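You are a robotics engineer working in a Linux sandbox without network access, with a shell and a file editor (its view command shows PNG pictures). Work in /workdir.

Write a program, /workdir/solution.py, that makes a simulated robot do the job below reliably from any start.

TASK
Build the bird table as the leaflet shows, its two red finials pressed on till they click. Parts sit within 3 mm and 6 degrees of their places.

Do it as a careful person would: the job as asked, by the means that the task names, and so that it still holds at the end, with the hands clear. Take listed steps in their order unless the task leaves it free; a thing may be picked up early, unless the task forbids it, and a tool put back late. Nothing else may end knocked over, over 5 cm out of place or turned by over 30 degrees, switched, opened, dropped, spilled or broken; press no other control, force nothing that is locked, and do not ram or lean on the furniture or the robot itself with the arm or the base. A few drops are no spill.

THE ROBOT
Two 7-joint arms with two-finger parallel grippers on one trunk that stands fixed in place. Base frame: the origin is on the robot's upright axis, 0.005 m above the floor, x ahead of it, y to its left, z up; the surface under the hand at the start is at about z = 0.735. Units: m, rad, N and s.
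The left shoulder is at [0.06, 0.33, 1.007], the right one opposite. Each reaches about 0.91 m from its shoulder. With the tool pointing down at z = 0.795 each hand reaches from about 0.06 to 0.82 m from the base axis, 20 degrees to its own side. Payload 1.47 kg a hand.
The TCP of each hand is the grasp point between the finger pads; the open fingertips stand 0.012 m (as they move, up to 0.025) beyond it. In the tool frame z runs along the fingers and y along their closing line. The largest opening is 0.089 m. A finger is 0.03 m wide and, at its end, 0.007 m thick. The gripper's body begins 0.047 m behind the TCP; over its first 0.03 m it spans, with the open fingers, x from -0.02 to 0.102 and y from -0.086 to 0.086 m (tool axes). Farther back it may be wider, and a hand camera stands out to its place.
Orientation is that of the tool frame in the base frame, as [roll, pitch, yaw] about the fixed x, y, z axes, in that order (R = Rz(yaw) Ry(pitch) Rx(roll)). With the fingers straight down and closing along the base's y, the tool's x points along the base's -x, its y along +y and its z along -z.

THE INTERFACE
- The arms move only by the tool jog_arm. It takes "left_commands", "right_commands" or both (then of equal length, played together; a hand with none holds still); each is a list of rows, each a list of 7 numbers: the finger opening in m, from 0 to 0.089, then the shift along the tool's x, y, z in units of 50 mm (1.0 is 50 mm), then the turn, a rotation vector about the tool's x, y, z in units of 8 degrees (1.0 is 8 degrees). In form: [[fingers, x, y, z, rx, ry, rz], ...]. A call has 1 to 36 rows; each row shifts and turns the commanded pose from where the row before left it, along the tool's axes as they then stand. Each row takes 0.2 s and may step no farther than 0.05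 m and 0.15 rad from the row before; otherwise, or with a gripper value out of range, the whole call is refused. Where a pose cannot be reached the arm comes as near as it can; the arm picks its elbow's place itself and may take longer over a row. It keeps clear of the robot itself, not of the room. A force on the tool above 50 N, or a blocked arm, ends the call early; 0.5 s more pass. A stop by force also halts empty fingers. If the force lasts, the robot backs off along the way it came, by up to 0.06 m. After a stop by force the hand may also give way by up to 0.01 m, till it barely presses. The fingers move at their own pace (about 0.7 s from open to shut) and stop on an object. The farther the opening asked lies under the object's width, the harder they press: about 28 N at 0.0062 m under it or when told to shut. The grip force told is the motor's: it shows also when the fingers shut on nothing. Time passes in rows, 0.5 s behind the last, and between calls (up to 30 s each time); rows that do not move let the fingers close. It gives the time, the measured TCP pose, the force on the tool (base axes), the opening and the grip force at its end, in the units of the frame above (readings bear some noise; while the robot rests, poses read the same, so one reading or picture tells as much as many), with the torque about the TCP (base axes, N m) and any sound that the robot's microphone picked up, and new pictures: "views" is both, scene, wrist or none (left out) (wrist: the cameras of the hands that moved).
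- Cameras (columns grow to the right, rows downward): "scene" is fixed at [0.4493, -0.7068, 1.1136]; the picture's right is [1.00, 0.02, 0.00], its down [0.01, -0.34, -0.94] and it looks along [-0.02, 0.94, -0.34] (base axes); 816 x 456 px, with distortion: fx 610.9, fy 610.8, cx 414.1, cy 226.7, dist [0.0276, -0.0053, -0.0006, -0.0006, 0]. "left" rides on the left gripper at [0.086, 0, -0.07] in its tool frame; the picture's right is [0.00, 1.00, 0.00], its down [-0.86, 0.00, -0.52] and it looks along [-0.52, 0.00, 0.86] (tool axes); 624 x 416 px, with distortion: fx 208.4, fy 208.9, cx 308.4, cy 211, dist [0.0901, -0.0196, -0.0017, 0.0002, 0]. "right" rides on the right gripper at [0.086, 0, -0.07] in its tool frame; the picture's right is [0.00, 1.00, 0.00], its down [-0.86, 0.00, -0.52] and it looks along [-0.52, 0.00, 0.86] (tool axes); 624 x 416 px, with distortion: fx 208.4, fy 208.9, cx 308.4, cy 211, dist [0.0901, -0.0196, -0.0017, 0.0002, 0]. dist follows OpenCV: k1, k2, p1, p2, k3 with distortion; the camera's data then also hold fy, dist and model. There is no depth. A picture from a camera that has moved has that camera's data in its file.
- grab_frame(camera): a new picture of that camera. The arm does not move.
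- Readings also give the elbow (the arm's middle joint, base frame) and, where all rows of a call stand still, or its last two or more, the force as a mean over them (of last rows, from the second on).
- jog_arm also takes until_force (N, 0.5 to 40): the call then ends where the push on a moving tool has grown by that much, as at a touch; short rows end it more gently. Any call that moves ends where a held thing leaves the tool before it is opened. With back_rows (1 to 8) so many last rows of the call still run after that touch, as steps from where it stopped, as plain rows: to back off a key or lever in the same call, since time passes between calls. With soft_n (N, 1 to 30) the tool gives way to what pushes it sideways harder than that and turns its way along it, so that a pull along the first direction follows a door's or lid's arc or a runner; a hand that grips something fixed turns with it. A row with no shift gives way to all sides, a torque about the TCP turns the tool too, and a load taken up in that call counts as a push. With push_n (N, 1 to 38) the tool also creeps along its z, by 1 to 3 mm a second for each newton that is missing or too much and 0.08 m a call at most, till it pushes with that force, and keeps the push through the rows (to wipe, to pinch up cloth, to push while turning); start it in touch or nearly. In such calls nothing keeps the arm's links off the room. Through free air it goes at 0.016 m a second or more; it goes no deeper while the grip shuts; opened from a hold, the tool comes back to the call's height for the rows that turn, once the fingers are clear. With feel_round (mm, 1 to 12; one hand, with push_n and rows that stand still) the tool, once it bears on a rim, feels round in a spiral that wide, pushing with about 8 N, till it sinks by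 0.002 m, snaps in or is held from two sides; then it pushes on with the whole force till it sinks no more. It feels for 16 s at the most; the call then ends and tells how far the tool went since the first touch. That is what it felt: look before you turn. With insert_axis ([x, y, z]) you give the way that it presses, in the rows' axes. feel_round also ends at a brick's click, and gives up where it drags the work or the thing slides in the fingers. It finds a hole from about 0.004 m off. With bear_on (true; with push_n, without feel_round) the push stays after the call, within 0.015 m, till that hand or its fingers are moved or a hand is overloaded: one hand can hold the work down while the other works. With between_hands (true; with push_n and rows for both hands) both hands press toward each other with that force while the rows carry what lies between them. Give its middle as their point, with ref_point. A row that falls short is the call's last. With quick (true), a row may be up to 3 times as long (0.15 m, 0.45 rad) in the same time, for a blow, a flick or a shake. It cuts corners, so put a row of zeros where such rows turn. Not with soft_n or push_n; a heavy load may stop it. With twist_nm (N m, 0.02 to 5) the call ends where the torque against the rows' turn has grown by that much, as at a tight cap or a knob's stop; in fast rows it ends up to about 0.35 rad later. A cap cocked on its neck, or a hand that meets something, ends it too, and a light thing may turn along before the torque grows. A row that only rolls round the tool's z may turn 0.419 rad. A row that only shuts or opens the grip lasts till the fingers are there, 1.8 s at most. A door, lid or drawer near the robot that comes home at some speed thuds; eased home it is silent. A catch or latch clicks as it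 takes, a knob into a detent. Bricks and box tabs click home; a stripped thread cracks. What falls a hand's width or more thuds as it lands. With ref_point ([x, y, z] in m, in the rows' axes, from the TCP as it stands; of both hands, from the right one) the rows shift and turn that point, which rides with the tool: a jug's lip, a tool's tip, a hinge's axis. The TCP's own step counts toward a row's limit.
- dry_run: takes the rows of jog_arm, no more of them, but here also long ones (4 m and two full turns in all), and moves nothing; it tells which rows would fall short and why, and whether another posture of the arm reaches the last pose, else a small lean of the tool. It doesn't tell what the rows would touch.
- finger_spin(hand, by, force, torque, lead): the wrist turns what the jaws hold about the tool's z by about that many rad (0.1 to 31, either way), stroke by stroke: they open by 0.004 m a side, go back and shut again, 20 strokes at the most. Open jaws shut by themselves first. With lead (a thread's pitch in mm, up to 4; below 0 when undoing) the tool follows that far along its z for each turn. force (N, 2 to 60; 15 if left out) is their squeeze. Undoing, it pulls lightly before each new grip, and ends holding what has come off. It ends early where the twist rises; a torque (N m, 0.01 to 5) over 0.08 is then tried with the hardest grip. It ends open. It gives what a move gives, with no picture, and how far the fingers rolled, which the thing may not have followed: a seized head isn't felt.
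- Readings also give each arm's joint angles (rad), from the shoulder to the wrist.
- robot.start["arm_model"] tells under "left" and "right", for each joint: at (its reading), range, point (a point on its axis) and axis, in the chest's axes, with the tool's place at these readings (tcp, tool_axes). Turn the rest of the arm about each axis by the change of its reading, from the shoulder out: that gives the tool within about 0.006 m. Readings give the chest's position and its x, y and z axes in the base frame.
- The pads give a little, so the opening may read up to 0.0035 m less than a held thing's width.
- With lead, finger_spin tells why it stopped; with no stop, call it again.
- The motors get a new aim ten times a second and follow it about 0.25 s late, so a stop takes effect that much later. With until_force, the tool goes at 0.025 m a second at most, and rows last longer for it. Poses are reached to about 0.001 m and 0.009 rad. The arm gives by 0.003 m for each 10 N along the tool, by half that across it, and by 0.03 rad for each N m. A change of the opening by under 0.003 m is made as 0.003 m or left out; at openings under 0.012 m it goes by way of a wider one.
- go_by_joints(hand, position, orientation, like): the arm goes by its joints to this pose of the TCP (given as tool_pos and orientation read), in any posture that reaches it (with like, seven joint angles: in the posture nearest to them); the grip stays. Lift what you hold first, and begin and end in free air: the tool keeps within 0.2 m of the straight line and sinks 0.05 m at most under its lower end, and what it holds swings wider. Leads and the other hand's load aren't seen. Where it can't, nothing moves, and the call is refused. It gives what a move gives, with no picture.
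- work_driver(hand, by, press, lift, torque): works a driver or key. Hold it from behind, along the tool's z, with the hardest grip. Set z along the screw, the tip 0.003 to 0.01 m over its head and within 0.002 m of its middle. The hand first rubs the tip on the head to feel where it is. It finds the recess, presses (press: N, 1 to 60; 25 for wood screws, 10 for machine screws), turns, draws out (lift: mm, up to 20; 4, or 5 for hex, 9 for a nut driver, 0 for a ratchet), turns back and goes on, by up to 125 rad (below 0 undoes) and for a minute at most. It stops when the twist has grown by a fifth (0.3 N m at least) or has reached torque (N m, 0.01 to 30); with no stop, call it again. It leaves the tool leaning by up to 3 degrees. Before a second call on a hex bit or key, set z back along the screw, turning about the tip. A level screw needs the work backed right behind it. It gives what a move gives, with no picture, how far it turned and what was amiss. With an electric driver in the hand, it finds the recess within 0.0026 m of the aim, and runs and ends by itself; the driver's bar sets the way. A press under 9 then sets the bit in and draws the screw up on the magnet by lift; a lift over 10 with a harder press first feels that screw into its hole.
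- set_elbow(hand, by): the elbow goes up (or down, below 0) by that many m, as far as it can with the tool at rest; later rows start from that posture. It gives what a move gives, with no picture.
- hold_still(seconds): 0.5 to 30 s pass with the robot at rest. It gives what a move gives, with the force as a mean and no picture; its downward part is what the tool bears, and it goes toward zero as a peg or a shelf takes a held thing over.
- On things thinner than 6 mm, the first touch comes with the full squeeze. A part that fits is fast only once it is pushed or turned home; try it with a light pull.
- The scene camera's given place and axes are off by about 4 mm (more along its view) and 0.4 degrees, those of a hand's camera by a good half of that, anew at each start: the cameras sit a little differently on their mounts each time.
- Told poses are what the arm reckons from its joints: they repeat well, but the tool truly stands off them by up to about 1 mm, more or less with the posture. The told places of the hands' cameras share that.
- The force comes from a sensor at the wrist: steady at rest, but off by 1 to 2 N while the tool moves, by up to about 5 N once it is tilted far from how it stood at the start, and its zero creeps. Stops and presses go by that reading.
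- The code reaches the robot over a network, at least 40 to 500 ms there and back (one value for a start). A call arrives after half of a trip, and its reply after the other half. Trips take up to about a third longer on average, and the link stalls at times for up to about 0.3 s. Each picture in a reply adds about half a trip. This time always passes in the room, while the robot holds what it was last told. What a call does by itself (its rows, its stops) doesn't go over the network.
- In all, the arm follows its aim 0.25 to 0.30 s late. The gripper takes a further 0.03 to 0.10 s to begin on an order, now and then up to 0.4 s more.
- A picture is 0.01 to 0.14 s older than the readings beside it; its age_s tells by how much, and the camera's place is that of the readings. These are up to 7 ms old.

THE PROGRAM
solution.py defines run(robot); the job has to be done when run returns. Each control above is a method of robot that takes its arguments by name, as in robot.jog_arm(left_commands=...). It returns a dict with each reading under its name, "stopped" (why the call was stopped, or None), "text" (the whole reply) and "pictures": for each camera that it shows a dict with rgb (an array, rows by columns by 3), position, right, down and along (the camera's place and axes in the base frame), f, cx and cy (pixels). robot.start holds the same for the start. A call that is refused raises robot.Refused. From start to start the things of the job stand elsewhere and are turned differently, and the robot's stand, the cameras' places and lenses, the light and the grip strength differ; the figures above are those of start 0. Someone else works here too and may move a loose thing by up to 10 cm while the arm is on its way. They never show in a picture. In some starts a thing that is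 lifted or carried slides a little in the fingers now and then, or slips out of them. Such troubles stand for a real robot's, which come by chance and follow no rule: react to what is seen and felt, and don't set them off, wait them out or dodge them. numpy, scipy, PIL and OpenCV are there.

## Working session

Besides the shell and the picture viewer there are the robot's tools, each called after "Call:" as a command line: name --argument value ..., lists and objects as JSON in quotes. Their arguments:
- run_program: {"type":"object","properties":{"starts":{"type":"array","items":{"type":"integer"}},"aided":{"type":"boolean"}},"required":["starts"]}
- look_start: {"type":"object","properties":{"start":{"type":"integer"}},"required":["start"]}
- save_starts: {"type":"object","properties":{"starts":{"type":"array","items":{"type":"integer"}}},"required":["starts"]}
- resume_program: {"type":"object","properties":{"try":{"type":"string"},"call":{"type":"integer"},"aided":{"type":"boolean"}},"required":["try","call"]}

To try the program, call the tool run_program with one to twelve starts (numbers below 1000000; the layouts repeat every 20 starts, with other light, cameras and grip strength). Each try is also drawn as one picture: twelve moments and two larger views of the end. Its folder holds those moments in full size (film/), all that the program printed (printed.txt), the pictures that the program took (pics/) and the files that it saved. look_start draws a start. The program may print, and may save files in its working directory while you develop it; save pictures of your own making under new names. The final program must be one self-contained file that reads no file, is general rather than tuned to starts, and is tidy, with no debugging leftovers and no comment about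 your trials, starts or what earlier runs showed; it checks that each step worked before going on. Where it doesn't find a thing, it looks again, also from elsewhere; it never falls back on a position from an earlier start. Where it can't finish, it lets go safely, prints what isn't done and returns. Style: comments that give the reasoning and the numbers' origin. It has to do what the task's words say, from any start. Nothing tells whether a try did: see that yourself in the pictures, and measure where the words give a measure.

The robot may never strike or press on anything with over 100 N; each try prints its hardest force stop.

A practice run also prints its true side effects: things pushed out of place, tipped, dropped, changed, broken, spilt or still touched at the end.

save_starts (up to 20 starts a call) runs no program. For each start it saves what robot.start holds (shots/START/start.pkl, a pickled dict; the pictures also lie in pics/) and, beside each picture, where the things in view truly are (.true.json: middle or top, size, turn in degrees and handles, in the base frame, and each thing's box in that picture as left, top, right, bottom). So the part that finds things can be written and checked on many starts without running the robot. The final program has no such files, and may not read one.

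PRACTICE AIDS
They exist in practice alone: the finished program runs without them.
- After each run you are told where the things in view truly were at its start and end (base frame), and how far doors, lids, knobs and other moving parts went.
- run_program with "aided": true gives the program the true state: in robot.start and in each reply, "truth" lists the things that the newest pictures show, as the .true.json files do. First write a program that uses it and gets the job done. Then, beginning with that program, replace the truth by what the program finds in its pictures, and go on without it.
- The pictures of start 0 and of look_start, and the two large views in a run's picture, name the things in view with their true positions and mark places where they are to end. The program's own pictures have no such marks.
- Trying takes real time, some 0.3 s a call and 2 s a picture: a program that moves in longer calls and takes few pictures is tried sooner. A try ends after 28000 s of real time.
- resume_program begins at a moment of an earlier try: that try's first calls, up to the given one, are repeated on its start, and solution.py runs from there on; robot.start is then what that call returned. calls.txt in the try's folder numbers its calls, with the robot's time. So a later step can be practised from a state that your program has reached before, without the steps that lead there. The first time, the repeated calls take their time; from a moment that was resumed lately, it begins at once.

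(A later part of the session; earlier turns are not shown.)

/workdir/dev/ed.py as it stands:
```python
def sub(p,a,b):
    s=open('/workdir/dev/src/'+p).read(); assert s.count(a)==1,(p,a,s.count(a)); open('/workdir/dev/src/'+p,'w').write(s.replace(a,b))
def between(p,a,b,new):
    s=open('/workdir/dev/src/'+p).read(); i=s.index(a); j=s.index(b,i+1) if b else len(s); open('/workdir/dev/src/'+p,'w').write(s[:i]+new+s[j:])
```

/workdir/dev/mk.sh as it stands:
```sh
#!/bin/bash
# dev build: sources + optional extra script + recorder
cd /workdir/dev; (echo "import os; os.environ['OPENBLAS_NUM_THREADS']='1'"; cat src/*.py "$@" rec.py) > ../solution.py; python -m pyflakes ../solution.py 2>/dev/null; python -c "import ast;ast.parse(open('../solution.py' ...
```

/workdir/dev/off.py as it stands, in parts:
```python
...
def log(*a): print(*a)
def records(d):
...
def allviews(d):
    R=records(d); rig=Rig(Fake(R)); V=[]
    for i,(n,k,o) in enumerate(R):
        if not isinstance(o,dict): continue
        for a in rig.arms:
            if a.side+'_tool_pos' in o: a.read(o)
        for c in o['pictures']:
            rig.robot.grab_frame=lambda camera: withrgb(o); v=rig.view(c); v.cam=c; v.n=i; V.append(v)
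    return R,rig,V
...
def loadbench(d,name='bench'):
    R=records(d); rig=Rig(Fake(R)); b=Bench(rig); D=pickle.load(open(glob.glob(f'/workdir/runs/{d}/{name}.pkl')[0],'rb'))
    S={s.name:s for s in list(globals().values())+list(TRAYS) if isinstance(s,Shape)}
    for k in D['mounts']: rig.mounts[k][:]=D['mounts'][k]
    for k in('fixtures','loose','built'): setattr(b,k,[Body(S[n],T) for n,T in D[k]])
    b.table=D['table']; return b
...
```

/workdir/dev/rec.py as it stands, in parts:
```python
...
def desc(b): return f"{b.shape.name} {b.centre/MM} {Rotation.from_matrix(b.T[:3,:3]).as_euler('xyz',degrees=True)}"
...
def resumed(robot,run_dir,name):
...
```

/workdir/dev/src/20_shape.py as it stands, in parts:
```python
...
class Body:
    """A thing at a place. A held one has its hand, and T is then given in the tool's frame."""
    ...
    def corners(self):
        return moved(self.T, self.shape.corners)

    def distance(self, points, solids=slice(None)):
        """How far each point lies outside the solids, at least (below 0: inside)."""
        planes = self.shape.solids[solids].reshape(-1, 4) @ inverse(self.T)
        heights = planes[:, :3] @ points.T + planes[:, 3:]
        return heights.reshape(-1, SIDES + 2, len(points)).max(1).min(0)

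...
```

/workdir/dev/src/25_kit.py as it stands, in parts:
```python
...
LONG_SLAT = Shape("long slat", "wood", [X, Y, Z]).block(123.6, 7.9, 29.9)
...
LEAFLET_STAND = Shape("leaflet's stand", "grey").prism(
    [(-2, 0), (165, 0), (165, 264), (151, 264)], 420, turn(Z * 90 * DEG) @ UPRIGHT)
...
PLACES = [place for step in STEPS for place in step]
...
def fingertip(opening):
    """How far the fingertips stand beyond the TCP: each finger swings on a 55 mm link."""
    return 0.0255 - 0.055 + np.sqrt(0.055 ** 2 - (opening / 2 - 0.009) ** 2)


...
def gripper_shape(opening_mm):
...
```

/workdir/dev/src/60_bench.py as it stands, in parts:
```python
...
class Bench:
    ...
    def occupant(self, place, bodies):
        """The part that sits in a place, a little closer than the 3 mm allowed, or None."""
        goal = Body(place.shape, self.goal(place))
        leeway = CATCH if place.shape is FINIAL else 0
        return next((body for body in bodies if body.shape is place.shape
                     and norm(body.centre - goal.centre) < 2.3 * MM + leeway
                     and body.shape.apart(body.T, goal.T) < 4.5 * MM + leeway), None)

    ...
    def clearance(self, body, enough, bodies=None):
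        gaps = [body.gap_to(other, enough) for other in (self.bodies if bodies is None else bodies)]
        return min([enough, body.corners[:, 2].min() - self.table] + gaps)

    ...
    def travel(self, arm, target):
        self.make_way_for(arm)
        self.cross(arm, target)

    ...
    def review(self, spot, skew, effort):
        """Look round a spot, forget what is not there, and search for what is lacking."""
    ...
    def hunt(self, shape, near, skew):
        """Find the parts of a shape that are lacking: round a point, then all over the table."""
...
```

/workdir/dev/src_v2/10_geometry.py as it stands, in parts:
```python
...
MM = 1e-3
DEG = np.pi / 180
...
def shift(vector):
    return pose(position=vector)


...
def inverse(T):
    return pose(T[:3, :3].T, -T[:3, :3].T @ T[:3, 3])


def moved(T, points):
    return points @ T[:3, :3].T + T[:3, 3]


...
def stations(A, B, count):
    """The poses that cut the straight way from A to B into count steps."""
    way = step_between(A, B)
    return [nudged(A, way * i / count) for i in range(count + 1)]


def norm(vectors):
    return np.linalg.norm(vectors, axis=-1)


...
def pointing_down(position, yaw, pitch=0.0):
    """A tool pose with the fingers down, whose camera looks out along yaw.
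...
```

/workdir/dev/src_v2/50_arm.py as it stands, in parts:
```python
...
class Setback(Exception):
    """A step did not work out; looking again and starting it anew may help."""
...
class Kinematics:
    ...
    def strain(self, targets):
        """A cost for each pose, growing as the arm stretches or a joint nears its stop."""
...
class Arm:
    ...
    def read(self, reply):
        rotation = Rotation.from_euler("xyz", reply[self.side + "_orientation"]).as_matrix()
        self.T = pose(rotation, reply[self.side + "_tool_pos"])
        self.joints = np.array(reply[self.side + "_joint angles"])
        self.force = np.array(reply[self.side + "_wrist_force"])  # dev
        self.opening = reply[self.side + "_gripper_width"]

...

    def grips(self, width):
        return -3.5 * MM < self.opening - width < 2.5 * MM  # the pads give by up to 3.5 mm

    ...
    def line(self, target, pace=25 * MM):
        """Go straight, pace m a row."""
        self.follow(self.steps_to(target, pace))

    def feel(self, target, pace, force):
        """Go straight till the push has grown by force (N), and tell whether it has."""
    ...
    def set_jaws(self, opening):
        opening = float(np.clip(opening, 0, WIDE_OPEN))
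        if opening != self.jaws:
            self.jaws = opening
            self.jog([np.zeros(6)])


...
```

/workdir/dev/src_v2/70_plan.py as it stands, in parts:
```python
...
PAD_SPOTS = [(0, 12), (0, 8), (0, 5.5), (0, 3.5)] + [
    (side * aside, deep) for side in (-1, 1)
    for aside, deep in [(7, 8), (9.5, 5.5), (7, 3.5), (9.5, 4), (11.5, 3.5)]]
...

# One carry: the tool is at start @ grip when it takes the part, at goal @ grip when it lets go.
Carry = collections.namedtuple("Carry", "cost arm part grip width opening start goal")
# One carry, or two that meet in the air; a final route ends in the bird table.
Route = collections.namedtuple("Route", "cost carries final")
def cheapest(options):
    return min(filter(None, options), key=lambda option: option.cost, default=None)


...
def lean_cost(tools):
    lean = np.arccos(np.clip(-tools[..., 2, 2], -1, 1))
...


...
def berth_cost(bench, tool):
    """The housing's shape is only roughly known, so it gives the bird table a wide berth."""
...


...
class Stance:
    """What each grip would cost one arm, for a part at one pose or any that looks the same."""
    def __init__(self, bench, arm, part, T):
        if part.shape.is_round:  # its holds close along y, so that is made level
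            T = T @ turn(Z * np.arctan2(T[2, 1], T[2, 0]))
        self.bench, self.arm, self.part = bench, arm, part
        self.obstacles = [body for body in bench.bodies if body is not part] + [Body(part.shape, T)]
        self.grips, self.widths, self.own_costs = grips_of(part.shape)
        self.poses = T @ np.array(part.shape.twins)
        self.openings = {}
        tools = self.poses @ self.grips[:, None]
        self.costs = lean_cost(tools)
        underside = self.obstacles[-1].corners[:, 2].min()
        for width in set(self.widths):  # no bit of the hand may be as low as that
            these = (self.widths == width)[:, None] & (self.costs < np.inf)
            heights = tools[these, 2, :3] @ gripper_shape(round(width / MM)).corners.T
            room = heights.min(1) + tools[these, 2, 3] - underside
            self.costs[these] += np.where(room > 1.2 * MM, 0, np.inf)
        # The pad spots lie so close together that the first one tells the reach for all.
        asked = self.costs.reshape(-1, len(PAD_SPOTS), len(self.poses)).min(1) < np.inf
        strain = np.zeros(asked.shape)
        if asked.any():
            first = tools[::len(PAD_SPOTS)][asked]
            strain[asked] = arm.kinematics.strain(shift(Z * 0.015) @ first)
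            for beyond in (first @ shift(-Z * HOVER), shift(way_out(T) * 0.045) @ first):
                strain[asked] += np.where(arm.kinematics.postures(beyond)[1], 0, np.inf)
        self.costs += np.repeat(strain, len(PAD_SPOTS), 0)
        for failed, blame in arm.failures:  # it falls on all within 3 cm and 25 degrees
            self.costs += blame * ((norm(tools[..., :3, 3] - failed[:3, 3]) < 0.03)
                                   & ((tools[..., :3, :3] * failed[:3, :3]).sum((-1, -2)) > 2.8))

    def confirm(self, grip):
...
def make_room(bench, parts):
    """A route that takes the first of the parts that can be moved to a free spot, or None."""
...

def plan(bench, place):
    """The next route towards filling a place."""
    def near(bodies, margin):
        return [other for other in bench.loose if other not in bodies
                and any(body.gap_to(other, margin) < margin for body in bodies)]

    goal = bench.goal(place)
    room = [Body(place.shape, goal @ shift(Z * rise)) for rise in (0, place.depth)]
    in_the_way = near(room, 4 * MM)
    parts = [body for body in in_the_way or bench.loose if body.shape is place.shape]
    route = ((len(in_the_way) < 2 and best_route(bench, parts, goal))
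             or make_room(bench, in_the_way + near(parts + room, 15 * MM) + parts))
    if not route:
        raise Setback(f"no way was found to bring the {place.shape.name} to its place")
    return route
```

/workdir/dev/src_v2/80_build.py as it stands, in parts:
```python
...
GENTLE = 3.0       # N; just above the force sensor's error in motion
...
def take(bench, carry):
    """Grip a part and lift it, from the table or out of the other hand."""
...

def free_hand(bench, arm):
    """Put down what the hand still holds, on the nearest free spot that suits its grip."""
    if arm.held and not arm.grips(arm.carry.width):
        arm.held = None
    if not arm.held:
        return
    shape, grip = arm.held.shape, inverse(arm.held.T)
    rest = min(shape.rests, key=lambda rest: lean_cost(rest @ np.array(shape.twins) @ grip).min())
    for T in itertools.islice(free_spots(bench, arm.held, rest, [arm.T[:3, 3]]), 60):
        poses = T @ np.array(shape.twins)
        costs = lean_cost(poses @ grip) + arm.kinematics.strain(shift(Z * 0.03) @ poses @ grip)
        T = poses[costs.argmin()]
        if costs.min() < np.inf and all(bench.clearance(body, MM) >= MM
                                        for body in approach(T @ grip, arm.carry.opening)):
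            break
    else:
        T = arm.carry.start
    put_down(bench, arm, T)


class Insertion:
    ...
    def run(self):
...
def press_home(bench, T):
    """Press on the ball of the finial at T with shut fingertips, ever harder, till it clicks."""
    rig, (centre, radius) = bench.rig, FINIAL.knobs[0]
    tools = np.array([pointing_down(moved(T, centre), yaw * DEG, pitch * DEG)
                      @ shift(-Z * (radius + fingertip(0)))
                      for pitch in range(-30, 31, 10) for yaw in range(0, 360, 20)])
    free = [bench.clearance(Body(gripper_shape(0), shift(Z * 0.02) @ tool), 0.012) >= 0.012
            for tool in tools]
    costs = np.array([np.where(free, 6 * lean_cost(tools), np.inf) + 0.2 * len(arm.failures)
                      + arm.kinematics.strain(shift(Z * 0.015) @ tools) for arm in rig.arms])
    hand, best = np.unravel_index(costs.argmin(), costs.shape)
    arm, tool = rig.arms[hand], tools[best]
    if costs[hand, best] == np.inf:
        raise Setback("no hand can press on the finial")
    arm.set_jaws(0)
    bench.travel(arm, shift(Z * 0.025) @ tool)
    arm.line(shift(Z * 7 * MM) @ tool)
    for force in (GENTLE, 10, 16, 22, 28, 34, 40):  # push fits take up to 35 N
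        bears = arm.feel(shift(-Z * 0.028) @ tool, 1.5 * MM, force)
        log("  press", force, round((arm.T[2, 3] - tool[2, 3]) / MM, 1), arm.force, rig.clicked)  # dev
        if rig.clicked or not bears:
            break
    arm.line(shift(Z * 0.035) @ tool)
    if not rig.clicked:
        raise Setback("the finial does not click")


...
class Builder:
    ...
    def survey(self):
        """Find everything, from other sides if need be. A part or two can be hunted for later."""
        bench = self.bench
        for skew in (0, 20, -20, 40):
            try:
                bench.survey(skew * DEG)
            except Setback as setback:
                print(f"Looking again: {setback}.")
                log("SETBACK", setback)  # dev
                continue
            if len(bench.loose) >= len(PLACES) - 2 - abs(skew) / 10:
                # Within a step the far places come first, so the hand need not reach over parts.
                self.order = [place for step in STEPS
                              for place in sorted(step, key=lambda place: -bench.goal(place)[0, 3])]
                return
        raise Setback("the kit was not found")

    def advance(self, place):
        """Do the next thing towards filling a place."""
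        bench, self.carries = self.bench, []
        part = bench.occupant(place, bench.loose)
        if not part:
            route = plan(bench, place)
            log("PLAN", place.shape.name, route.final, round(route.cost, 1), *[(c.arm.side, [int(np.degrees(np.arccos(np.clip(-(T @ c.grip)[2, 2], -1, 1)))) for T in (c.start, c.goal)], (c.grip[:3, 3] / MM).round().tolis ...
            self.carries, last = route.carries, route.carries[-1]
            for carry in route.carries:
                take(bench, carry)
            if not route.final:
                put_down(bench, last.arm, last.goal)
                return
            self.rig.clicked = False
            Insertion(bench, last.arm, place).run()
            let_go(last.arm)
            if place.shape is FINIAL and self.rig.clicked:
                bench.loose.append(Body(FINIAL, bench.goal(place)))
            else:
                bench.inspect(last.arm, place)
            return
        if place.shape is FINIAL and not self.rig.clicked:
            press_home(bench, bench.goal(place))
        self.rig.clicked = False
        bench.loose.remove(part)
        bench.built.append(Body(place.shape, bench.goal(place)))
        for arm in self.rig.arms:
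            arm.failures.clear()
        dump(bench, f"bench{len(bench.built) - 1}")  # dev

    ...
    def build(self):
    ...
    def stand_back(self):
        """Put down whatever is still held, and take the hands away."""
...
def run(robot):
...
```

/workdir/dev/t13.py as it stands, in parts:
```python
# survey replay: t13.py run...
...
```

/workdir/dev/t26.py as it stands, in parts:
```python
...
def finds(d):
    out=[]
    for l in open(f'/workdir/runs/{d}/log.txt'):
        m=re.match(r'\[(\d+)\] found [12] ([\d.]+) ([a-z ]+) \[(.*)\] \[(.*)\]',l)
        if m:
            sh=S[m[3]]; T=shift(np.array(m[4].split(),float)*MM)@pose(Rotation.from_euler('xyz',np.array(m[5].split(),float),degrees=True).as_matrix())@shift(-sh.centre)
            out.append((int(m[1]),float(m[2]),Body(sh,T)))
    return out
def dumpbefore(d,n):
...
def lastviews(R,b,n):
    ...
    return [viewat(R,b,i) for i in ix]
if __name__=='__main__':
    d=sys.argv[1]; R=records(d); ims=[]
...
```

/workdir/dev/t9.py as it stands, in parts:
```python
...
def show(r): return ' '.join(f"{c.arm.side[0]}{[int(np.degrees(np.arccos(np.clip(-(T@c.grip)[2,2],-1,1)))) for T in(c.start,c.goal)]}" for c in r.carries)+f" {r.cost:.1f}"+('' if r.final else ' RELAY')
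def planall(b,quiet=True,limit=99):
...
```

```bash
cd /workdir/dev; head -45 ../runs/019_start97/log.txt | cut -c1-170; echo; python t13.py 019_start97 | cut -c1-170 | grep -E "post|peg|lack"
```

```text
[15] found 0.52 floor [620.85  76.42 742.72] [ -0.17  -0.26 165.65]
[15] found 0.54 tray [ 610.08 -196.5   740.59] [ -0.35   0.03 176.43]
[15] found 0.52 tray [613.27 379.24 740.86] [-0.06 -0.57  1.54]
[15] found 0.67 leaflet [896.69 114.82 871.25] [ -0.51   0.1  -88.32]
[32] found 0 0.56 roof panel [624.25 414.4  755.41] [ -0.32  -0.19 -88.6 ]
[32] found 0 0.52 roof panel [501.56 410.99 756.67] [ -0.14   0.21 -88.43]
[32] found 0 0.64 ridge cap [761.31 431.79 755.38] [11.22  0.03 91.15]
[32] found 0 0.51 ridge beam [ 755.27 -170.05  772.84] [-1.15 -0.01 86.38]
[32] found 0 0.78 wall plate [ 656.86 -159.44  754.49] [-0.87 -0.02 86.32]
[32] found 0 0.75 wall plate [ 706.82 -162.63  754.38] [-0.98 -0.04 86.32]
[32] found 0 0.6 gable [ 559.42 -131.3   768.1 ] [-0.1   0.2  86.25]
[32] found 0 0.59 gable [ 609.31 -134.43  768.03] [-0.14  0.18 86.24]
[32] found 0 0.42 post [568.32 252.65 812.71] [-0.02  0.02  0.  ]
[32] found 0 0.4 post [498.36 250.66 813.  ] [-0.01  0.   -0.  ]
[32] found 0 0.39 post [638.23 254.43 812.93] [-0.02  0.01  0.  ]
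[32] found 0 0.37 post [708.2  256.14 812.65] [-0.    0.01 -0.  ]
[32] found 0 0.73 long slat [ 471.94 -115.65  761.81] [ 0.86  0.08 86.45]
[32] found 0 0.7 long slat [ 514.89 -118.32  761.67] [ 0.63 -0.16 86.5 ]
[32] found 0 0.69 short slat [ 463.28 -252.6   761.99] [ 1.16  0.49 86.19]
[32] found 0 0.63 short slat [ 577.5  -238.69  761.62] [-0.03  0.32 11.44]
[32] found 0 0.57 apple peg [ 642.56 -318.94  783.09] [-0.   -0.01  0.01]
[32] found 0 0.51 seed dish [ 571.64 -299.64  760.02] [-0.01 -0.   -0.06]
[32] found 0 0.53 finial [ 677.29 -312.94  755.28] [-119.39   81.39  -59.32]
[32] found 0 0.5 finial [ 770.59 -294.23  750.09] [ 0.   -0.   -0.32]
[32] found 0 0.4 post [498.3  250.51 812.7 ] [-0.02  0.    0.  ]
[32] found 0 0.38 post [638.34 254.36 812.7 ] [-0.01 -0.    0.01]
[32] found 0 0.37 post [708.75 255.92 811.87] [-0.02  0.01  0.  ]
[32] found 1 0.4 post [498.31 250.51 812.64] [-0.02  0.    0.  ]
[32] found 1 0.38 post [638.39 254.33 812.58] [-0.01 -0.    0.01]
[32] found 1 0.37 post [708.82 255.89 811.71] [-0.02  0.01  0.  ]
[32] table 0.7350003249921578 {'scene': array([ 8.02, -5.83, -2.97, -0.4 , -0.23, -0.24]), 'left': array([-0.51, -0.15, -0.11,  0.06, -0.01,  0.12]), 'right': array([ 0.3
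[32] supports [0.63 0.61 0.81 0.63 0.88 0.87 0.72 0.69 0.59 0.84 0.77 0.8  0.72 0.74 0.6  0.68 0.57]
[45] found 0.65 floor [619.25  77.87 745.33] [ -0.15  -0.17 165.91]
[45] found 0.5 tray [ 611.84 -195.7   741.  ] [ -0.45   0.31 176.56]
[45] found 0.49 tray [613.67 379.9  741.71] [-0.46 -0.43  1.64]
[45] found 0.75 leaflet [896.17 116.46 871.73] [  0.42   0.4  -87.81]
[62] found 0 0.56 roof panel [623.68 414.13 755.88] [ -0.15   0.21 -88.45]
[62] found 0 0.53 roof panel [501.6  410.91 756.5 ] [ -0.72   0.19 -88.44]
[62] found 0 0.67 ridge cap [762.22 431.95 754.14] [11.17  0.24 90.89]
[62] found 0 0.57 ridge beam [ 755.24 -170.25  772.01] [-1.69 -0.16 86.5 ]
[62] found 0 0.77 wall plate [ 656.46 -159.59  754.1 ] [ 0.53 -0.04 86.41]
[62] found 0 0.76 wall plate [ 706.65 -162.73  753.81] [-0.95 -0.05 86.41]
[62] found 0 0.65 gable [ 559.12 -131.37  768.06] [-0.23  0.06 86.37]
[62] found 0 0.64 gable [ 609.06 -134.55  767.8 ] [-0.59  0.13 86.39]
[62] found 0 0.49 post [568.33 252.31 812.15] [-0.02  0.06 -0.02]

found 0 0.42 post [568.32 252.66 812.76] [-0.02  0.02  0.  ] 0.42
found 0 0.4 post [498.36 250.66 813.  ] [-0.01  0.   -0.  ] 0.4
found 0 0.39 post [638.23 254.43 812.93] [-0.02  0.01  0.  ] 0.39
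found 0 0.37 post [708.2  256.14 812.65] [-0.    0.01 -0.  ] 0.37
found 0 0.57 apple peg [ 642.56 -318.94  783.09] [-0.   -0.01  0.01] 0.57
found 0 0.4 post [498.29 250.51 812.7 ] [-0.02  0.    0.  ] 0.4
found 0 0.38 post [638.35 254.35 812.7 ] [-0.01 -0.    0.01] 0.38
found 0 0.37 post [708.39 256.05 812.44] [-0.01  0.    0.  ] 0.37
found 1 0.34 post [498.32 250.51 812.69] [-0.02  0.01 -0.  ] 0.34
found 1 0.33 post [638.39 254.33 812.58] [-0.01  0.    0.01] 0.33
found 1 0.33 post [708.43 256.02 812.35] [-0.01  0.01  0.  ] 0.33
found 1 0.23 post [830.55 -25.97 739.72] [ 110.91   83.19 -160.95] 0.23
019_start97 lack ['post'] 85 s ['0.52', '0.54', '0.52', '0.67'] supports [0.63 0.62 0.81 0.64 0.88 0.87 0.72 0.69 0.59 0.84 0.77 0.8  0.72 0.74 0.6  0.68 0.57 0.62 0.56] 
```

```bash
cd /workdir/dev; cat > t28.py <<'E'
# review replays: t28.py run...   (the first review after each setback)
import off
from t26 import *
def replay(d,only=None,effort=1):
    R=records(d); lines=open(f'/workdir/runs/{d}/log.txt').read().split('\n')
    num=lambda l:int(l[1:l.index(']')])
    for i,l in enumerate(lines):
        if 'SETBACK' not in l or 'no way' in l: continue
        f=next((x for x in lines[i+1:] if ' found ' in x or 'PLAN' in x or 'SETBACK' in x),'')
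        if ' found ' not in f: continue
        n=num(f)
        if only and n not in only: continue
        b=dumpbefore(d,n); b.fixtures[2].shape=LEAFLET_STAND
        g=[x for x in lines[:i] if 'gripped' in x or 'PLAN' in x]
        if g and 'gripped' in g[-1]:
            o=R[num(g[-1])][2]; p=[np.array(o[s+'_tool_pos']) for s in('left','right')]
            part=min(b.loose,key=lambda x:min(x.distance(np.array(p))))
            if min(part.distance(np.array(p)))<0.03: b.loose.remove(part)
        V=lastviews(R,b,n); b.look_round=lambda *a:V
        pt=np.mean([moved(v.tools[[a for a in b.rig.arms if a.mount is v.mount][0]],Z*0.21) for v in V],0)
        L=[]; off.log=lambda *a: L.append(' '.join(map(str,a)))
        t=time.time(); b.review(pt,0,effort)
        print('==',d,n,l[l.index('SETB')+8:],round(time.time()-t),'s'); print('   was',f[:110])
        for x in L:
            if 'found' in x or 'GONE' in x: print('      ',x[:120],flush=True)
if __name__=='__main__':
    for d in sys.argv[1:]:
        d,*ns=d.split(':'); replay(d,[int(x) for x in ns])
E
(python t28.py 019_start91 019_start90 019_start88 019_start89 019_start92 019_start93 > /tmp/a1.txt 2>&1 &) ; timeout 560 python t28.py 019_start97:304 018_start81:316 017_start72:203; cat /tmp/a1.txt
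```

```text
== 019_start97 304 the apple peg is no longer in its place 33 s
   was [304] found 1 0.5 post [709.22 179.32 753.71] [ 118.67   82.66 -131.72]
       GONE apple peg [652.73  66.37 775.03] [ -0.06   0.05 -12.65]
       GONE seed dish [586.36  81.25 759.64] [ -0.06   0.05 -12.65]
       GONE post [525.58  38.57 803.69] [  0.06  -0.05 167.35]
       found 1 0.48 post [709.15 179.35 753.81] [ 118.97   82.85 -131.35] 0.48
       found 1 0.14 post [635.69 113.25 765.59] [85.48 83.55 61.22] 0.14
       found 1 0.14 post [511.97 225.7  753.42] [  58.16   82.49 -120.93] 0.14
       found 1 0.3 apple peg [709.36  44.06 773.24] [-180.     -0.    -11.43] 0.3
       found 1 0.34 apple peg [654.95 112.37 764.67] [141.49  55.69 -96.4 ] 0.23
       found 1 0.43 seed dish [647.3   66.12 761.56] [-76.41 -44.1   51.32] 0.43
       found 1 0.18 seed dish [631.97  75.31 764.71] [ -72.98  -43.56 -128.88] 0.18
== 018_start81 316 the wall plate finds nothing to sit on 27 s
   was [316] found 1 0.56 post [569.   313.24 757.58] [ 89.32  83.57 118.94]
       GONE apple peg [466.19 201.39 789.07] [ -0.04  -0.04 120.96]
       GONE post [574.04 128.46 817.53] [  0.04   0.04 -59.04]
       GONE post [491.74 265.67 817.65] [ -0.04  -0.04 120.96]
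       found 1 0.83 wall plate [390.73 119.06 756.08] [  0.5    0.02 120.14] 0.83
       found 1 0.53 post [568.99 313.25 757.58] [ 89.21  83.57 118.85] 0.53
       found 1 0.4 post [657.17 197.07 755.62] [ 86.61  83.55 139.53] 0.4
       found 1 0.22 post [650.37 202.13 764.83] [130.6   81.34   8.31] 0.22
       found 1 0.35 apple peg [321.96 114.53 755.74] [127.52  78.73 176.78] 0.35
       found 1 0.25 apple peg [328.66 118.37 768.07] [ 98.26  80.95 -37.07] 0.25
== 019_start91 516 the ridge cap slipped out of the fingers 3 s
   was [516] found 1 0.46 ridge cap [703.25 365.41 755.26] [ 0.78  0.44 97.09]
       found 1 0.81 ridge cap [703.72 365.53 759.92] [22.14  0.41 97.12] 0.41
== 019_start90 128 the long slat slipped out of the fingers 3 s
   was [128] found 1 0.72 long slat [609.95 324.52 735.77] [88.4   0.01 12.22]
       found 1 0.7 long slat [609.96 324.54 735.74] [88.39 -0.01 12.24] 0.7
== 019_start88 505 the roof panel slipped out of the fingers 5 s
   was [505] found 1 0.67 roof panel [685.9  402.37 752.27] [  -0.68   -0.4  -100.6 ]
       found 1 0.66 roof panel [685.91 402.38 752.26] [  -0.67   -0.4  -100.57] 0.66
== 019_start92 56 the short slat slipped out of the fingers 2 s
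   was [56] found 1 0.69 short slat [571.52 240.63 764.76] [ 89.55  -0.07 120.9 ]
       found 1 0.68 short slat [571.63 240.66 764.63] [ 89.13  -0.08 120.95] 0.68
== 019_start92 135 the long slat has been moved 3 s
   was [135] found 1 0.6 long slat [355.33   8.74 770.21] [ 3.02  0.38 98.18]
       found 1 0.6 long slat [355.33   8.71 770.18] [ 3.    0.35 98.18] 0.6
== 019_start92 622 the gable slipped out of the fingers 8 s
   was [622] found 1 0.74 gable [493.13  15.5  776.03] [ -0.72   0.29 100.12]
       found 1 0.72 gable [493.13  15.5  776.05] [ -0.72   0.31 100.11] 0.72
== 019_start92 877 the finial slipped out of the fingers 3 s
   was [877] found 1 0.67 finial [450.58  -1.41 763.05] [-119.2    81.38   40.28]
       found 1 0.7 finial [450.61  -1.41 763.07] [-119.54   81.4    39.97] 0.7
== 019_start92 923 the finial slipped out of the fingers 2 s
   was [923] found 1 0.82 finial [480.75   0.42 763.61] [-180.     -0.    -11.86]
       found 1 0.8 finial [480.75   0.44 763.62] [-180.     -0.    -11.44] 0.8
== 019_start92 1189 the finial has slid in the fingers 2 s
   was [1189] found 1 0.72 finial [552.33  -5.25 761.37] [-108.14   82.27 -104.02]
       found 1 0.74 finial [552.33  -5.25 761.37] [-108.1    82.27 -103.98] 0.74
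```

```bash
cd /workdir/dev; cat > /tmp/e9.py <<'E'
from ed import *
sub('80_build.py','''"""Find everything, from other sides if need be. A part or two can be hunted for later."""''','''"""Find everything, from other sides if need be. What still lacks is hunted for later."""''')
sub('80_build.py','len(PLACES) - 2 - abs(skew) / 10','len(PLACES) - abs(skew) / 10')
E
PYTHONPATH=. python /tmp/e9.py; cat pics.py | head -30; python pics.py 019_start90 119 128 1
```

```text
# pics.py run from to [scale] : sheet of the program's pictures, and the calls
from off import *
d,a,b=sys.argv[1],int(sys.argv[2]),int(sys.argv[3]); sc=float(sys.argv[4]) if len(sys.argv)>4 else 0.8
R=records(d); ims=[]; rig=Rig(Fake(R))
for i,(n,k,o) in enumerate(R):
    if not a<=i<=b: continue
    if not isinstance(o,dict): print(i,n,k,o); continue
    for c,p in o['pictures'].items(): ims.append(label(cv2.imread(p['file'])[:,:,::-1],i))
    if n!='grab_frame' and len(sys.argv)<6:
        s=k.get('hand') or ('left' if 'left_commands' in k else 'right')
        print(i,n[:3],s[0],o['clock'],np.array(o[s+'_tool_pos'])/MM,np.degrees(o[s+'_orientation']).round(),o[s+'_wrist_force'],round(o[s+'_gripper_width']/MM,1),o[s+'_finger_force'],(o['stopped'] or '')[:60])
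save('a',sheet(ims[:12],2 if sc>0.9 else 3,sc))
119 hol r 206.4 [ 330.6 -550.4 1070.4] [180.   0. -90.] [0.1, -0.2, -0.1] 88.8 0.0 
120 go_ l 207.1 [648.1 297.3 889.8] [180.  -0.   8.] [0.0, -0.7, 0.1] 0.0 21.1 stopped (left hand): the held thing left the tool; the comma
121 hol r 209.2 [ 330.6 -550.4 1070.5] [180.   0. -90.] [0.0, -0.3, 0.1] 88.8 0.0 
122 go_ l 212.2 [611.9 337.4 954.5] [180.  15. 132.] [0.0, -0.9, 0.0] 0.0 21.1 
123 jog l 214.1 [611.9 337.4 954.4] [180.  15. 132.] [-0.2, -0.6, -0.2] 88.8 0.1 
125 go_ l 219.7 [608.1 260.7 954.9] [-180.   15. -138.] [0.1, 0.2, 0.6] 88.8 0.0 
127 go_ l 222.0 [523.5 382.1 923.7] [180. -35. -48.] [-0.1, -1.5, -0.7] 88.8 0.0 
```

View /workdir/tmp/a.png

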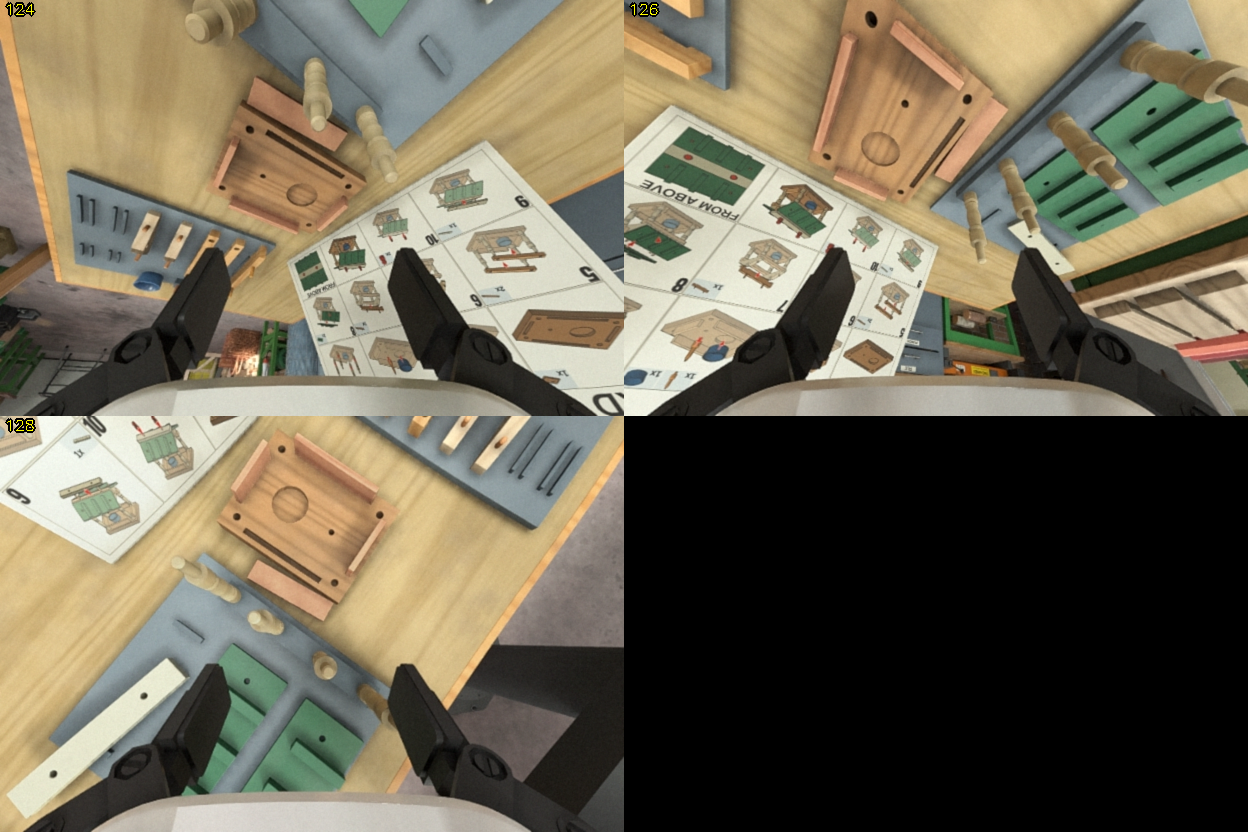

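```bash
cd /workdir/dev; cat > /tmp/e10.py <<'E'
from ed import *
sub('70_plan.py','''# One carry: the tool is at start @ grip when it takes the part, at goal @ grip when it lets go.
''','''# One carry: the tool is at start @ grip when it takes the part, at goal @ grip when it lets go.
# One of no width drags the part along under the shut fingertips.
''')
sub('70_plan.py','''        self.costs += np.repeat(strain, len(PAD_SPOTS), 0)
        for failed, blame in arm.failures:  # it falls on all within 3 cm and 25 degrees
            self.costs += blame * ((norm(tools[..., :3, 3] - failed[:3, 3]) < 0.03)
                                   & ((tools[..., :3, :3] * failed[:3, :3]).sum((-1, -2)) > 2.8))
''','''        self.costs += np.repeat(strain, len(PAD_SPOTS), 0) + arm.blame(tools)
''')
sub('50_arm.py','''    def grips(self, width):''','''    def blame(self, tools):
        """The cost of earlier failures, which falls on all poses within 3 cm and 25 degrees."""
        return sum(blame * ((norm(tools[..., :3, 3] - failed[:3, 3]) < 0.03)
                            & ((tools[..., :3, :3] * failed[:3, :3]).sum((-1, -2)) > 2.8))
                   for failed, blame in self.failures)

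    def grips(self, width):''')
sub('70_plan.py','''def plan(bench, place):''','''def drag_out(bench, part):
    """A route that drags a hemmed-in part to where a hand can take it, or None."""
    shape, arms, gripper = part.shape, bench.rig.arms, gripper_shape(0)
    others = [body for body in bench.bodies if body is not part]
    plumb = part.centre + np.arange(0.06, -0.01, -MM)[:, None] * Z
    top = plumb[np.argmax(part.distance(plumb) < MM)]
    tools = np.array([pointing_down(top, yaw * DEG, pitch * DEG)  # a slanted pad bears on a corner
                      @ shift((-np.sign(pitch) * 0.015, 0, -fingertip(0)))
                      for pitch in range(-45, 46, 15) for yaw in range(0, 360, 15)])
    axis = part.T[:3, :3] @ shape.axis
    angles = np.arctan2(axis[1], axis[0]) + np.arange(0, 360, 30) * DEG
    headings = np.c_[np.cos(angles), np.sin(angles), np.zeros(len(angles))]
    routes = []
    for length in np.arange(0.02, 0.15, 0.02):
        headings = [heading for heading in headings if bench.clearance(
            Body(shape, shift(heading * length + 3 * MM * Z) @ part.T), MM, others) > -MM]
        for way in (heading * length for heading in headings):
            stances = [Stance(bench, arm, part, shift(way) @ part.T) for arm in arms]
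            onward = cheapest(map(best_carry, stances, stances))
            for arm in arms if onward else []:
                costs = (onward.cost + 10 * length + lean_cost(tools) + arm.blame(tools)
                         + arm.kinematics.strain(tools) + arm.kinematics.strain(shift(way) @ tools))
                best = next((i for i in np.argsort(costs) if costs[i] < np.inf and all(
                    bench.clearance(Body(gripper, T), 2 * MM, others) >= 2 * MM
                    and berth_cost(bench, T) < np.inf
                    for T in stations(tools[i], shift(way) @ tools[i], 6))), None)
                if best is not None:
                    carry = Carry(costs[best], arm, part, inverse(part.T) @ tools[best], 0, 0,
                                  part.T, shift(way) @ part.T)
                    routes.append(Route(carry.cost, [carry], False))
    return cheapest(routes)


def plan(bench, place):''')
sub('70_plan.py','''             or make_room(bench, in_the_way + near(parts + room, 15 * MM) + parts))
''','''             or make_room(bench, in_the_way + near(parts + room, 15 * MM) + parts)
             or cheapest(drag_out(bench, part) for part in in_the_way or parts))
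''')
sub('80_build.py','''def free_hand(bench, arm):''','''def drag(bench, carry):
    """Draw a part along under the shut fingertips, whose rubber holds it better than the table."""
    arm, part, tool = carry.arm, carry.part, carry.start @ carry.grip
    arm.set_jaws(0)
    bench.travel(arm, shift(Z * 0.02) @ tool)
    touched = arm.feel(shift(-Z * 7 * MM) @ tool, 1.5 * MM, GENTLE)
    log("  drag", touched, (arm.T - tool)[:3, 3] / MM, (carry.goal - carry.start)[:3, 3] / MM)  # dev
    if touched and arm.T[2, 3] < tool[2, 3] + 5 * MM:
        arm.line(shift(-Z * 2.5 * MM) @ arm.aim)  # that presses with about 4 N
        arm.feel(carry.goal @ inverse(carry.start) @ arm.aim, 4 * MM, 3 * GENTLE)
        log("  dragged", (arm.T - tool)[:3, 3] / MM, arm.force)  # dev
    arm.line(shift(Z * 0.02) @ arm.aim)
    arm.failures.append((tool, Setback.blame))  # should it not have moved
    bench.loose.remove(part)
    bench.hunt(part.shape, moved(carry.goal, part.shape.centre), 0)


def free_hand(bench, arm):''')
sub('80_build.py','''            for carry in route.carries:
                take(bench, carry)
''','''            if not last.width:
                drag(bench, last)
                return
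            for carry in route.carries:
                take(bench, carry)
''')
sub('80_build.py','''np.inf) + 0.2 * len(arm.failures)
''','''np.inf) + arm.blame(tools)
''')
sub('80_build.py','''    if not rig.clicked:
        raise Setback("the finial does not click")''','''    if not rig.clicked:
        arm.failures.append((tool, Setback.blame))
        raise Setback("the finial does not click")''')
E
PYTHONPATH=. python /tmp/e10.py; cat > /tmp/q.py <<'E'
from t9 import *
b=loadbench('019_start90','regroup128'); b.fixtures[2].shape=LEAFLET_STAND
pl=[p for p in PLACES if not b.occupant(p,b.built)][0]
t=time.time(); r=plan(b,pl); c=r.carries[0]; print(show(r),(c.goal-c.start)[:3,3]/MM,time.time()-t)
g=Body(gripper_shape(0),c.start@c.grip); k=g.corners[np.argsort(g.corners[:,2])[:4]]; print(k/MM,c.part.centre/MM)
c.part.T=c.goal; planall(b,False,1)
E
PYTHONPATH=. python /tmp/q.py
```

```text
Traceback (most recent call last):
  File "/tmp/q.py", line 1, in <module>
    from t9 import *
  File "/workdir/dev/t9.py", line 3, in <module>
    from off import *
  File "/workdir/dev/off.py", line 3, in <module>
    for _f in sorted(glob.glob('/workdir/dev/src/*.py')): exec(compile(open(_f).read(),_f,'exec'))
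                                                          ~~~~^^^^^^^^^^^^^^^^^^^^^^^^^^^^^^^^^^^^
  File "/workdir/dev/src/10_geometry.py", line 6, in <module>
    import cv2
ModuleNotFoundError: No module named 'cv2'
```

```bash
cd /workdir/dev; cp /tmp/q.py q.py; python q.py
```

```text
Traceback (most recent call last):
  File "/workdir/dev/q.py", line 4, in <module>
    t=time.time(); r=plan(b,pl); c=r.carries[0]; print(show(r),(c.goal-c.start)[:3,3]/MM,time.time()-t)
                     ~~~~^^^^^^
  File "/workdir/dev/src/70_plan.py", line 294, in plan
    raise Setback(f"no way was found to bring the {place.shape.name} to its place")
off.Setback: no way was found to bring the long slat to its place
```

```bash
cd /workdir/dev; cat > q2.py <<'E'
from t9 import *
b=loadbench('019_start90','regroup128'); b.fixtures[2].shape=LEAFLET_STAND
for x in b.bodies: print(desc(x))
print(b.table)
part=[x for x in b.loose if x.shape is LONG_SLAT][0]; shape=part.shape
others=[x for x in b.bodies if x is not part]
axis = part.T[:3, :3] @ shape.axis
angles = np.arctan2(axis[1], axis[0]) + np.arange(0, 360, 30) * DEG
headings = np.c_[np.cos(angles), np.sin(angles), np.zeros(len(angles))]
for h in headings:
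    print(h,[round(b.clearance(Body(shape, shift(h * l + 3 * MM * Z) @ part.T), MM, others)/MM,1) for l in np.arange(0.0,0.15,.02)])
for l in np.arange(0.02,0.15,.02):
  for h in headings[[0,6]]:
    st=[Stance(b, arm, part, shift(h*l) @ part.T) for arm in b.rig.arms]; c=cheapest(map(best_carry,st,st)); print(l,h,c and c.cost)
E
python q2.py
```

```text
tray of small parts [599.01 -84.34 743.47] [ 0.01 -0.09  6.85]
tray of roof parts [553.45 498.62 744.41] [ 0.02 -0.06  5.88]
leaflet's stand [891.67 250.79 868.41] [ -0.02   0.04 -90.6 ]
roof panel [559.58 533.65 752.73] [ -0.38   0.18 -83.8 ]
roof panel [437.51 521.48 752.36] [ -0.41   0.21 -83.77]
ridge cap [654.05 606.34 753.68] [-0.37 -2.69 85.59]
ridge beam [737.62 -31.52 767.91] [-2.03 -0.13 96.85]
wall plate [688.18 -33.32 750.25] [-2.72 -0.08 96.88]
wall plate [638.32 -39.38 750.3 ] [-2.   -0.08 96.85]
gable [534.16 -31.17 764.27] [ 4.87  1.23 93.87]
gable [586.84 -23.36 763.8 ] [-0.9   0.04 96.8 ]
post [446.62 360.62 809.24] [ 0.03  0.   -0.27]
post [516.62 367.63 809.46] [ 0.02 -0.    0.61]
post [586.32 375.15 809.39] [ 0.04 -0.05 -0.09]
post [656.03 382.27 809.13] [ 0.06 -0.07  0.14]
apple peg [ 653.13 -198.92  778.59] [-0.   -0.06 -0.14]
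seed dish [ 591.18 -213.4   755.85] [-0.03 -0.03  0.21]
finial [ 699.58 -163.78  750.55] [-116.28   81.67    8.59]
finial [ 765.23 -201.08  751.25] [-108.25   82.13 -139.  ]
long slat [609.95 324.52 735.77] [88.4   0.01 12.22]
floor [656.64 234.68 740.84] [  -0.14    0.01 -171.7 ]
short slat [744.71 247.49 756.8 ] [-0.01 -0.14 98.3 ]
short slat [568.57 221.79 756.77] [  0.01   0.14 -81.7 ]
long slat [665.88 171.31 756.63] [  -0.14    0.01 -171.7 ]
0.7313282633340189
[0.98 0.21 0.  ] [1.0, 1.0, 1.0, np.float64(0.8), np.float64(0.1), np.float64(0.1), np.float64(0.1), np.float64(-0.5)]
[0.74 0.67 0.  ] [1.0, np.float64(-2.9), np.float64(-2.9), np.float64(-3.1), np.float64(-3.0), np.float64(-3.9), np.float64(-3.9), np.float64(-3.8)]
[0.31 0.95 0.  ] [1.0, np.float64(-3.0), np.float64(-3.1), np.float64(-3.9), np.float64(-3.9), np.float64(-3.9), np.float64(-3.9), np.float64(-3.9)]
[-0.21  0.98  0.  ] [1.0, np.float64(-3.0), np.float64(-3.1), np.float64(-4.0), np.float64(-4.0), np.float64(-4.0), np.float64(-4.0), np.float64(-3.9)]
[-0.67  0.74  0.  ] [1.0, np.float64(-3.0), np.float64(-3.1), np.float64(-3.8), np.float64(-4.0), np.float64(-4.0), np.float64(-4.0), np.float64(-4.0)]
[-0.95  0.31  0.  ] [1.0, np.float64(-0.4), np.float64(-3.0), np.float64(-3.0), np.float64(-3.2), np.float64(-3.2), np.float64(-3.9), np.float64(-4.1)]
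[-0.98 -0.21  0.  ] [1.0, 1.0, 1.0, 1.0, 1.0, 1.0, 1.0, 1.0]
[-0.74 -0.67  0.  ] [1.0, np.float64(-2.0), np.float64(-6.9), np.float64(-6.8), np.float64(-6.8), np.float64(-7.7), np.float64(-7.7), np.float64(-7.6)]
[-0.31 -0.95  0.  ] [1.0, np.float64(-6.9), np.float64(-6.8), np.float64(-7.7), np.float64(-7.7), np.float64(-7.6), np.float64(-7.6), np.float64(-7.5)]
[ 0.21 -0.98  0.  ] [1.0, np.float64(-6.9), np.float64(-6.8), np.float64(-7.7), np.float64(-7.6), np.float64(-7.6), np.float64(-7.5), np.float64(-7.5)]
[ 0.67 -0.74  0.  ] [1.0, np.float64(-6.8), np.float64(-6.9), np.float64(-7.7), np.float64(-7.7), np.float64(-7.6), np.float64(-7.5), np.float64(-7.5)]
[ 0.95 -0.31  0.  ] [1.0, np.float64(-6.8), np.float64(-6.9), np.float64(-6.9), np.float64(-6.8), np.float64(-7.7), np.float64(-7.7), np.float64(-7.6)]
0.02 [0.98 0.21 0.  ] None
0.02 [-0.98 -0.21  0.  ] None
0.04 [0.98 0.21 0.  ] None
0.04 [-0.98 -0.21  0.  ] None
0.06 [0.98 0.21 0.  ] None
0.06 [-0.98 -0.21  0.  ] 4.578388797434501
0.08 [0.98 0.21 0.  ] None
0.08 [-0.98 -0.21  0.  ] 3.4449993590988344
0.1 [0.98 0.21 0.  ] 4.185926497574005
0.1 [-0.98 -0.21  0.  ] None
0.12000000000000001 [0.98 0.21 0.  ] 4.589251790227127
0.12000000000000001 [-0.98 -0.21  0.  ] 2.2834999575674324
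0.13999999999999999 [0.98 0.21 0.  ] 2.493639799114833
0.13999999999999999 [-0.98 -0.21  0.  ] 3.4449993590988344
```

```bash
cd /workdir/dev; cat > q2.py <<'E'
from t9 import *
for p in(-30,30):
  T=pointing_down((0,0,0),0,p*DEG)@shift((-np.sign(p)*0.015,0,-fingertip(0)))
  k=Body(gripper_shape(0),T).corners; print(p,k[np.argsort(k[:,2])[:1]]/MM)
E
python q2.py; sed -i 's/shift((-np.sign(pitch) \* 0.015/shift((np.sign(pitch) * 0.015/' src/70_plan.py; python q.py
```

```text
-30 [[-25.98   0.   -15.  ]]
30 [[ 25.98   0.   -15.  ]]
l[15, 15] 3.7 RELAY [-117.28  -25.4     0.  ] 5.981326103210449
[[609.95 324.52 739.77]
 [616.95 324.52 739.77]
 [609.95 324.52 739.77]
 [602.95 324.52 739.77]] [609.95 324.52 735.77]
long slat l[1, 44] r[45, 0] 10.3 RELAY 8s | long slat l[0, 0] 0.5 0s | 
```

```bash
cd /workdir/dev; cat exC.py; cat lg.sh ev.sh; grep -n "" ../runs/019_start90/calls.txt | sed -n 126,131p | cut -c1-150
```

```text
def show(r): return ' '.join(f"{c.arm.side[0]}{[int(np.degrees(np.arccos(np.clip(-(T@c.grip)[2,2],-1,1)))) for T in(c.start,c.goal)]} {(c.grip[:3,3]/MM).round()}" for c in r.carries)+f" {r.cost:.1f}"+('' if r.final else ' RELAY')
def drop(B,shape,roll=40):
    b=B.bench; part=[x for x in b.loose if x.shape is shape][0]
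    c=cheapest(best_carry(s,s) for s in [Stance(b,a,part,part.T) for a in b.rig.arms]); arm=c.arm
    T=next(itertools.islice(free_spots(b,part,shape.rests[-1]),3,None)); spot=moved(T,shape.centre)
    take(b,c); now=moved(arm.T@arm.held.T,shape.centre)
    b.travel(arm,shift((spot-now)*(1,1,0)+Z*0.04)@arm.aim); arm.line(arm.aim@turn(X*roll*DEG))
    arm.held=None; arm.set_jaws(c.width+0.02); log('DROPPED',shape.name)
    B.carries=[c]; B.regroup([p for p in PLACES if p.shape is shape][0],0); arm.failures.clear()
def upright(B,part,hand=False):
    b=B.bench; shape=part.shape
    for i in range(4):
        if shape.same_way_up(part.T[2,:3],Z): log('UPRIGHT',desc(part)); return
        T=next(free_spots(b,part,pose())); r=best_route(b,[part],T) or make_room(b,[part])
        log('PLAN',desc(part),r and show(r))
        if not r: return
        try:
            B.carries=r.carries
            for c in r.carries: take(b,c); b.rig.view('scene')
            put_down(b,c.arm,c.goal)
        except Setback as e: log('SETBACK',e)
        rest=[x for x in b.loose[:-1] if x is not part]
        B.regroup([p for p in PLACES if p.shape is shape][0],0)
        part=[x for x in b.loose if x.shape is shape][-1]
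_full=run
def run(robot):
    global HANDOVER_COST
    n=int(os.getcwd().split('start')[-1].split('/')[0])
    if n not in (70,67,72,62,64): return _full(robot)
    B=Builder(robot); B.survey(); b=B.bench; dump(b,'bench')
    if n in(70,67,64):
        HANDOVER_COST=-20 if n==64 else 30
        for part in [x for x in b.loose if x.shape is FINIAL]: upright(B,part)
        for k in range(2):
            drop(B,FINIAL,55); upright(B,b.loose[-1])
    if n==72:
        for shape in SHORT_SLAT,LONG_SLAT,PEG,DISH,POST:
            drop(B,shape); B.order=[p for p in PLACES if p.shape is shape]
            try: B.build()
            except Setback as e: log('GAVE UP',e); B.stand_back()
    if n==62:
        for shape in BEAM,GABLE,RIDGE,CAP,PANEL:
            try: drop(B,shape); upright(B,b.loose[-1])
            except Setback as e: log('GAVE UP',e); B.stand_back()
    B.stand_back()
#!/bin/bash
# lg.sh run from to
awk -F'[][]' -v a=$2 -v b=$3 '$2>=a && $2<=b' /workdir/runs/$1/log.txt | tr -s ' ' | sed 's/\[ /[/g; s/ \]/]/g' | cut -c1-170
#!/bin/bash
# ev.sh run : only the notable events
grep -E "PLAN|SLID|SETBACK|TAPS|REFUSED|STOPPED|HEARD|Error|touched|wall [0-9]|DROPPED|UPRIGHT|GAVE|FLOOR" /workdir/runs/$1/log.txt | tr -s ' ' | sed "s/\[ /[/g; s/ \]/]/g; s/\.0\([],]\)/\1/g; s/[',]//g" | cut -c1-${2:-130}
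126:126 219.8 s grab_frame
127:127 222.0 s go_by_joints
128:128 222.1 s grab_frame
129:129 225.8 s jog_arm
130:130 230.6 s go_by_joints
131:131 231.9 s jog_arm
```

```bash
cd /workdir/dev; cat > exE.py <<'E'
def run(robot):
    B=resumed(robot,'019_start90','regroup128'); B.bench.fixtures[2].shape=LEAFLET_STAND
    B.order=[p for p in PLACES if p.shape is LONG_SLAT]
    B.bench.check_over=lambda:0
    B.build(); B.stand_back()
E
./mk.sh exE.py
```

```text
(no output)
```

Call:
resume_program --try "019_start90" --call 128

```text
start 90: the program ran to its end; ended at 418 s after 110 calls; force stops 0; side effects: none; picture: runs/029_start90/film.png
truly, at the start (base frame, m): bird table floor middle [0.657, 0.235, 0.74], turned -172.0 degrees; long rim slat middle [0.449, -0.03, 0.757], turned -83.0 degrees; short rim slat middle [0.465, -0.166, 0.757], turned -83.0 degrees; long rim slat middle [0.491, -0.025, 0.757], turned -83.0 degrees; short rim slat middle [0.508, -0.161, 0.757], turned -83.0 degrees; blue seed dish middle [0.591, -0.213, 0.756], turned -62.0 degrees; apple peg middle [0.653, -0.199, 0.779], turned -83.0 degrees; turned post middle [0.447, 0.36, 0.808], turned -84.0 degrees; turned post middle [0.517, 0.368, 0.808], turned -84.0 degrees; turned post middle [0.587, 0.375, 0.808], turned -84.0 degrees; turned post middle [0.656, 0.382, 0.808], turned -84.0 degrees; wall plate beam middle [0.638, -0.04, 0.75], turned -83.0 degrees; bird table gable middle [0.537, -0.03, 0.764], turned 7.0 degrees; green roof panel middle [0.439, 0.52, 0.752], turned -84.0 degrees; wall plate beam middle [0.688, -0.034, 0.75], turned -83.0 degrees; bird table gable middle [0.587, -0.024, 0.764], turned 7.0 degrees
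truly, at the end (base frame, m): bird table floor middle [0.658, 0.234, 0.74], turned -171.0 degrees; long rim slat middle [0.648, 0.298, 0.756], turned -171.0 degrees; short rim slat middle [0.57, 0.221, 0.756], turned -81.0 degrees; long rim slat middle [0.668, 0.171, 0.756], turned 9.0 degrees; short rim slat middle [0.746, 0.248, 0.756], turned 99.0 degrees; blue seed dish middle [0.591, -0.213, 0.756], turned -62.0 degrees; apple peg middle [0.653, -0.199, 0.779], turned -83.0 degrees; turned post middle [0.447, 0.36, 0.808], turned -84.0 degrees; turned post middle [0.517, 0.368, 0.808], turned -84.0 degrees; turned post middle [0.587, 0.375, 0.808], turned -84.0 degrees; turned post middle [0.656, 0.382, 0.808], turned -84.0 degrees; wall plate beam middle [0.638, -0.04, 0.75], turned -83.0 degrees; bird table gable middle [0.537, -0.03, 0.764], turned 7.0 degrees; green roof panel middle [0.439, 0.52, 0.752], turned -84.0 degrees; wall plate beam middle [0.688, -0.034, 0.75], turned -83.0 degrees; bird table gable middle [0.587, -0.024, 0.764], turned 7.0 degrees
Looking again: the fingers met something by the long slat.
```

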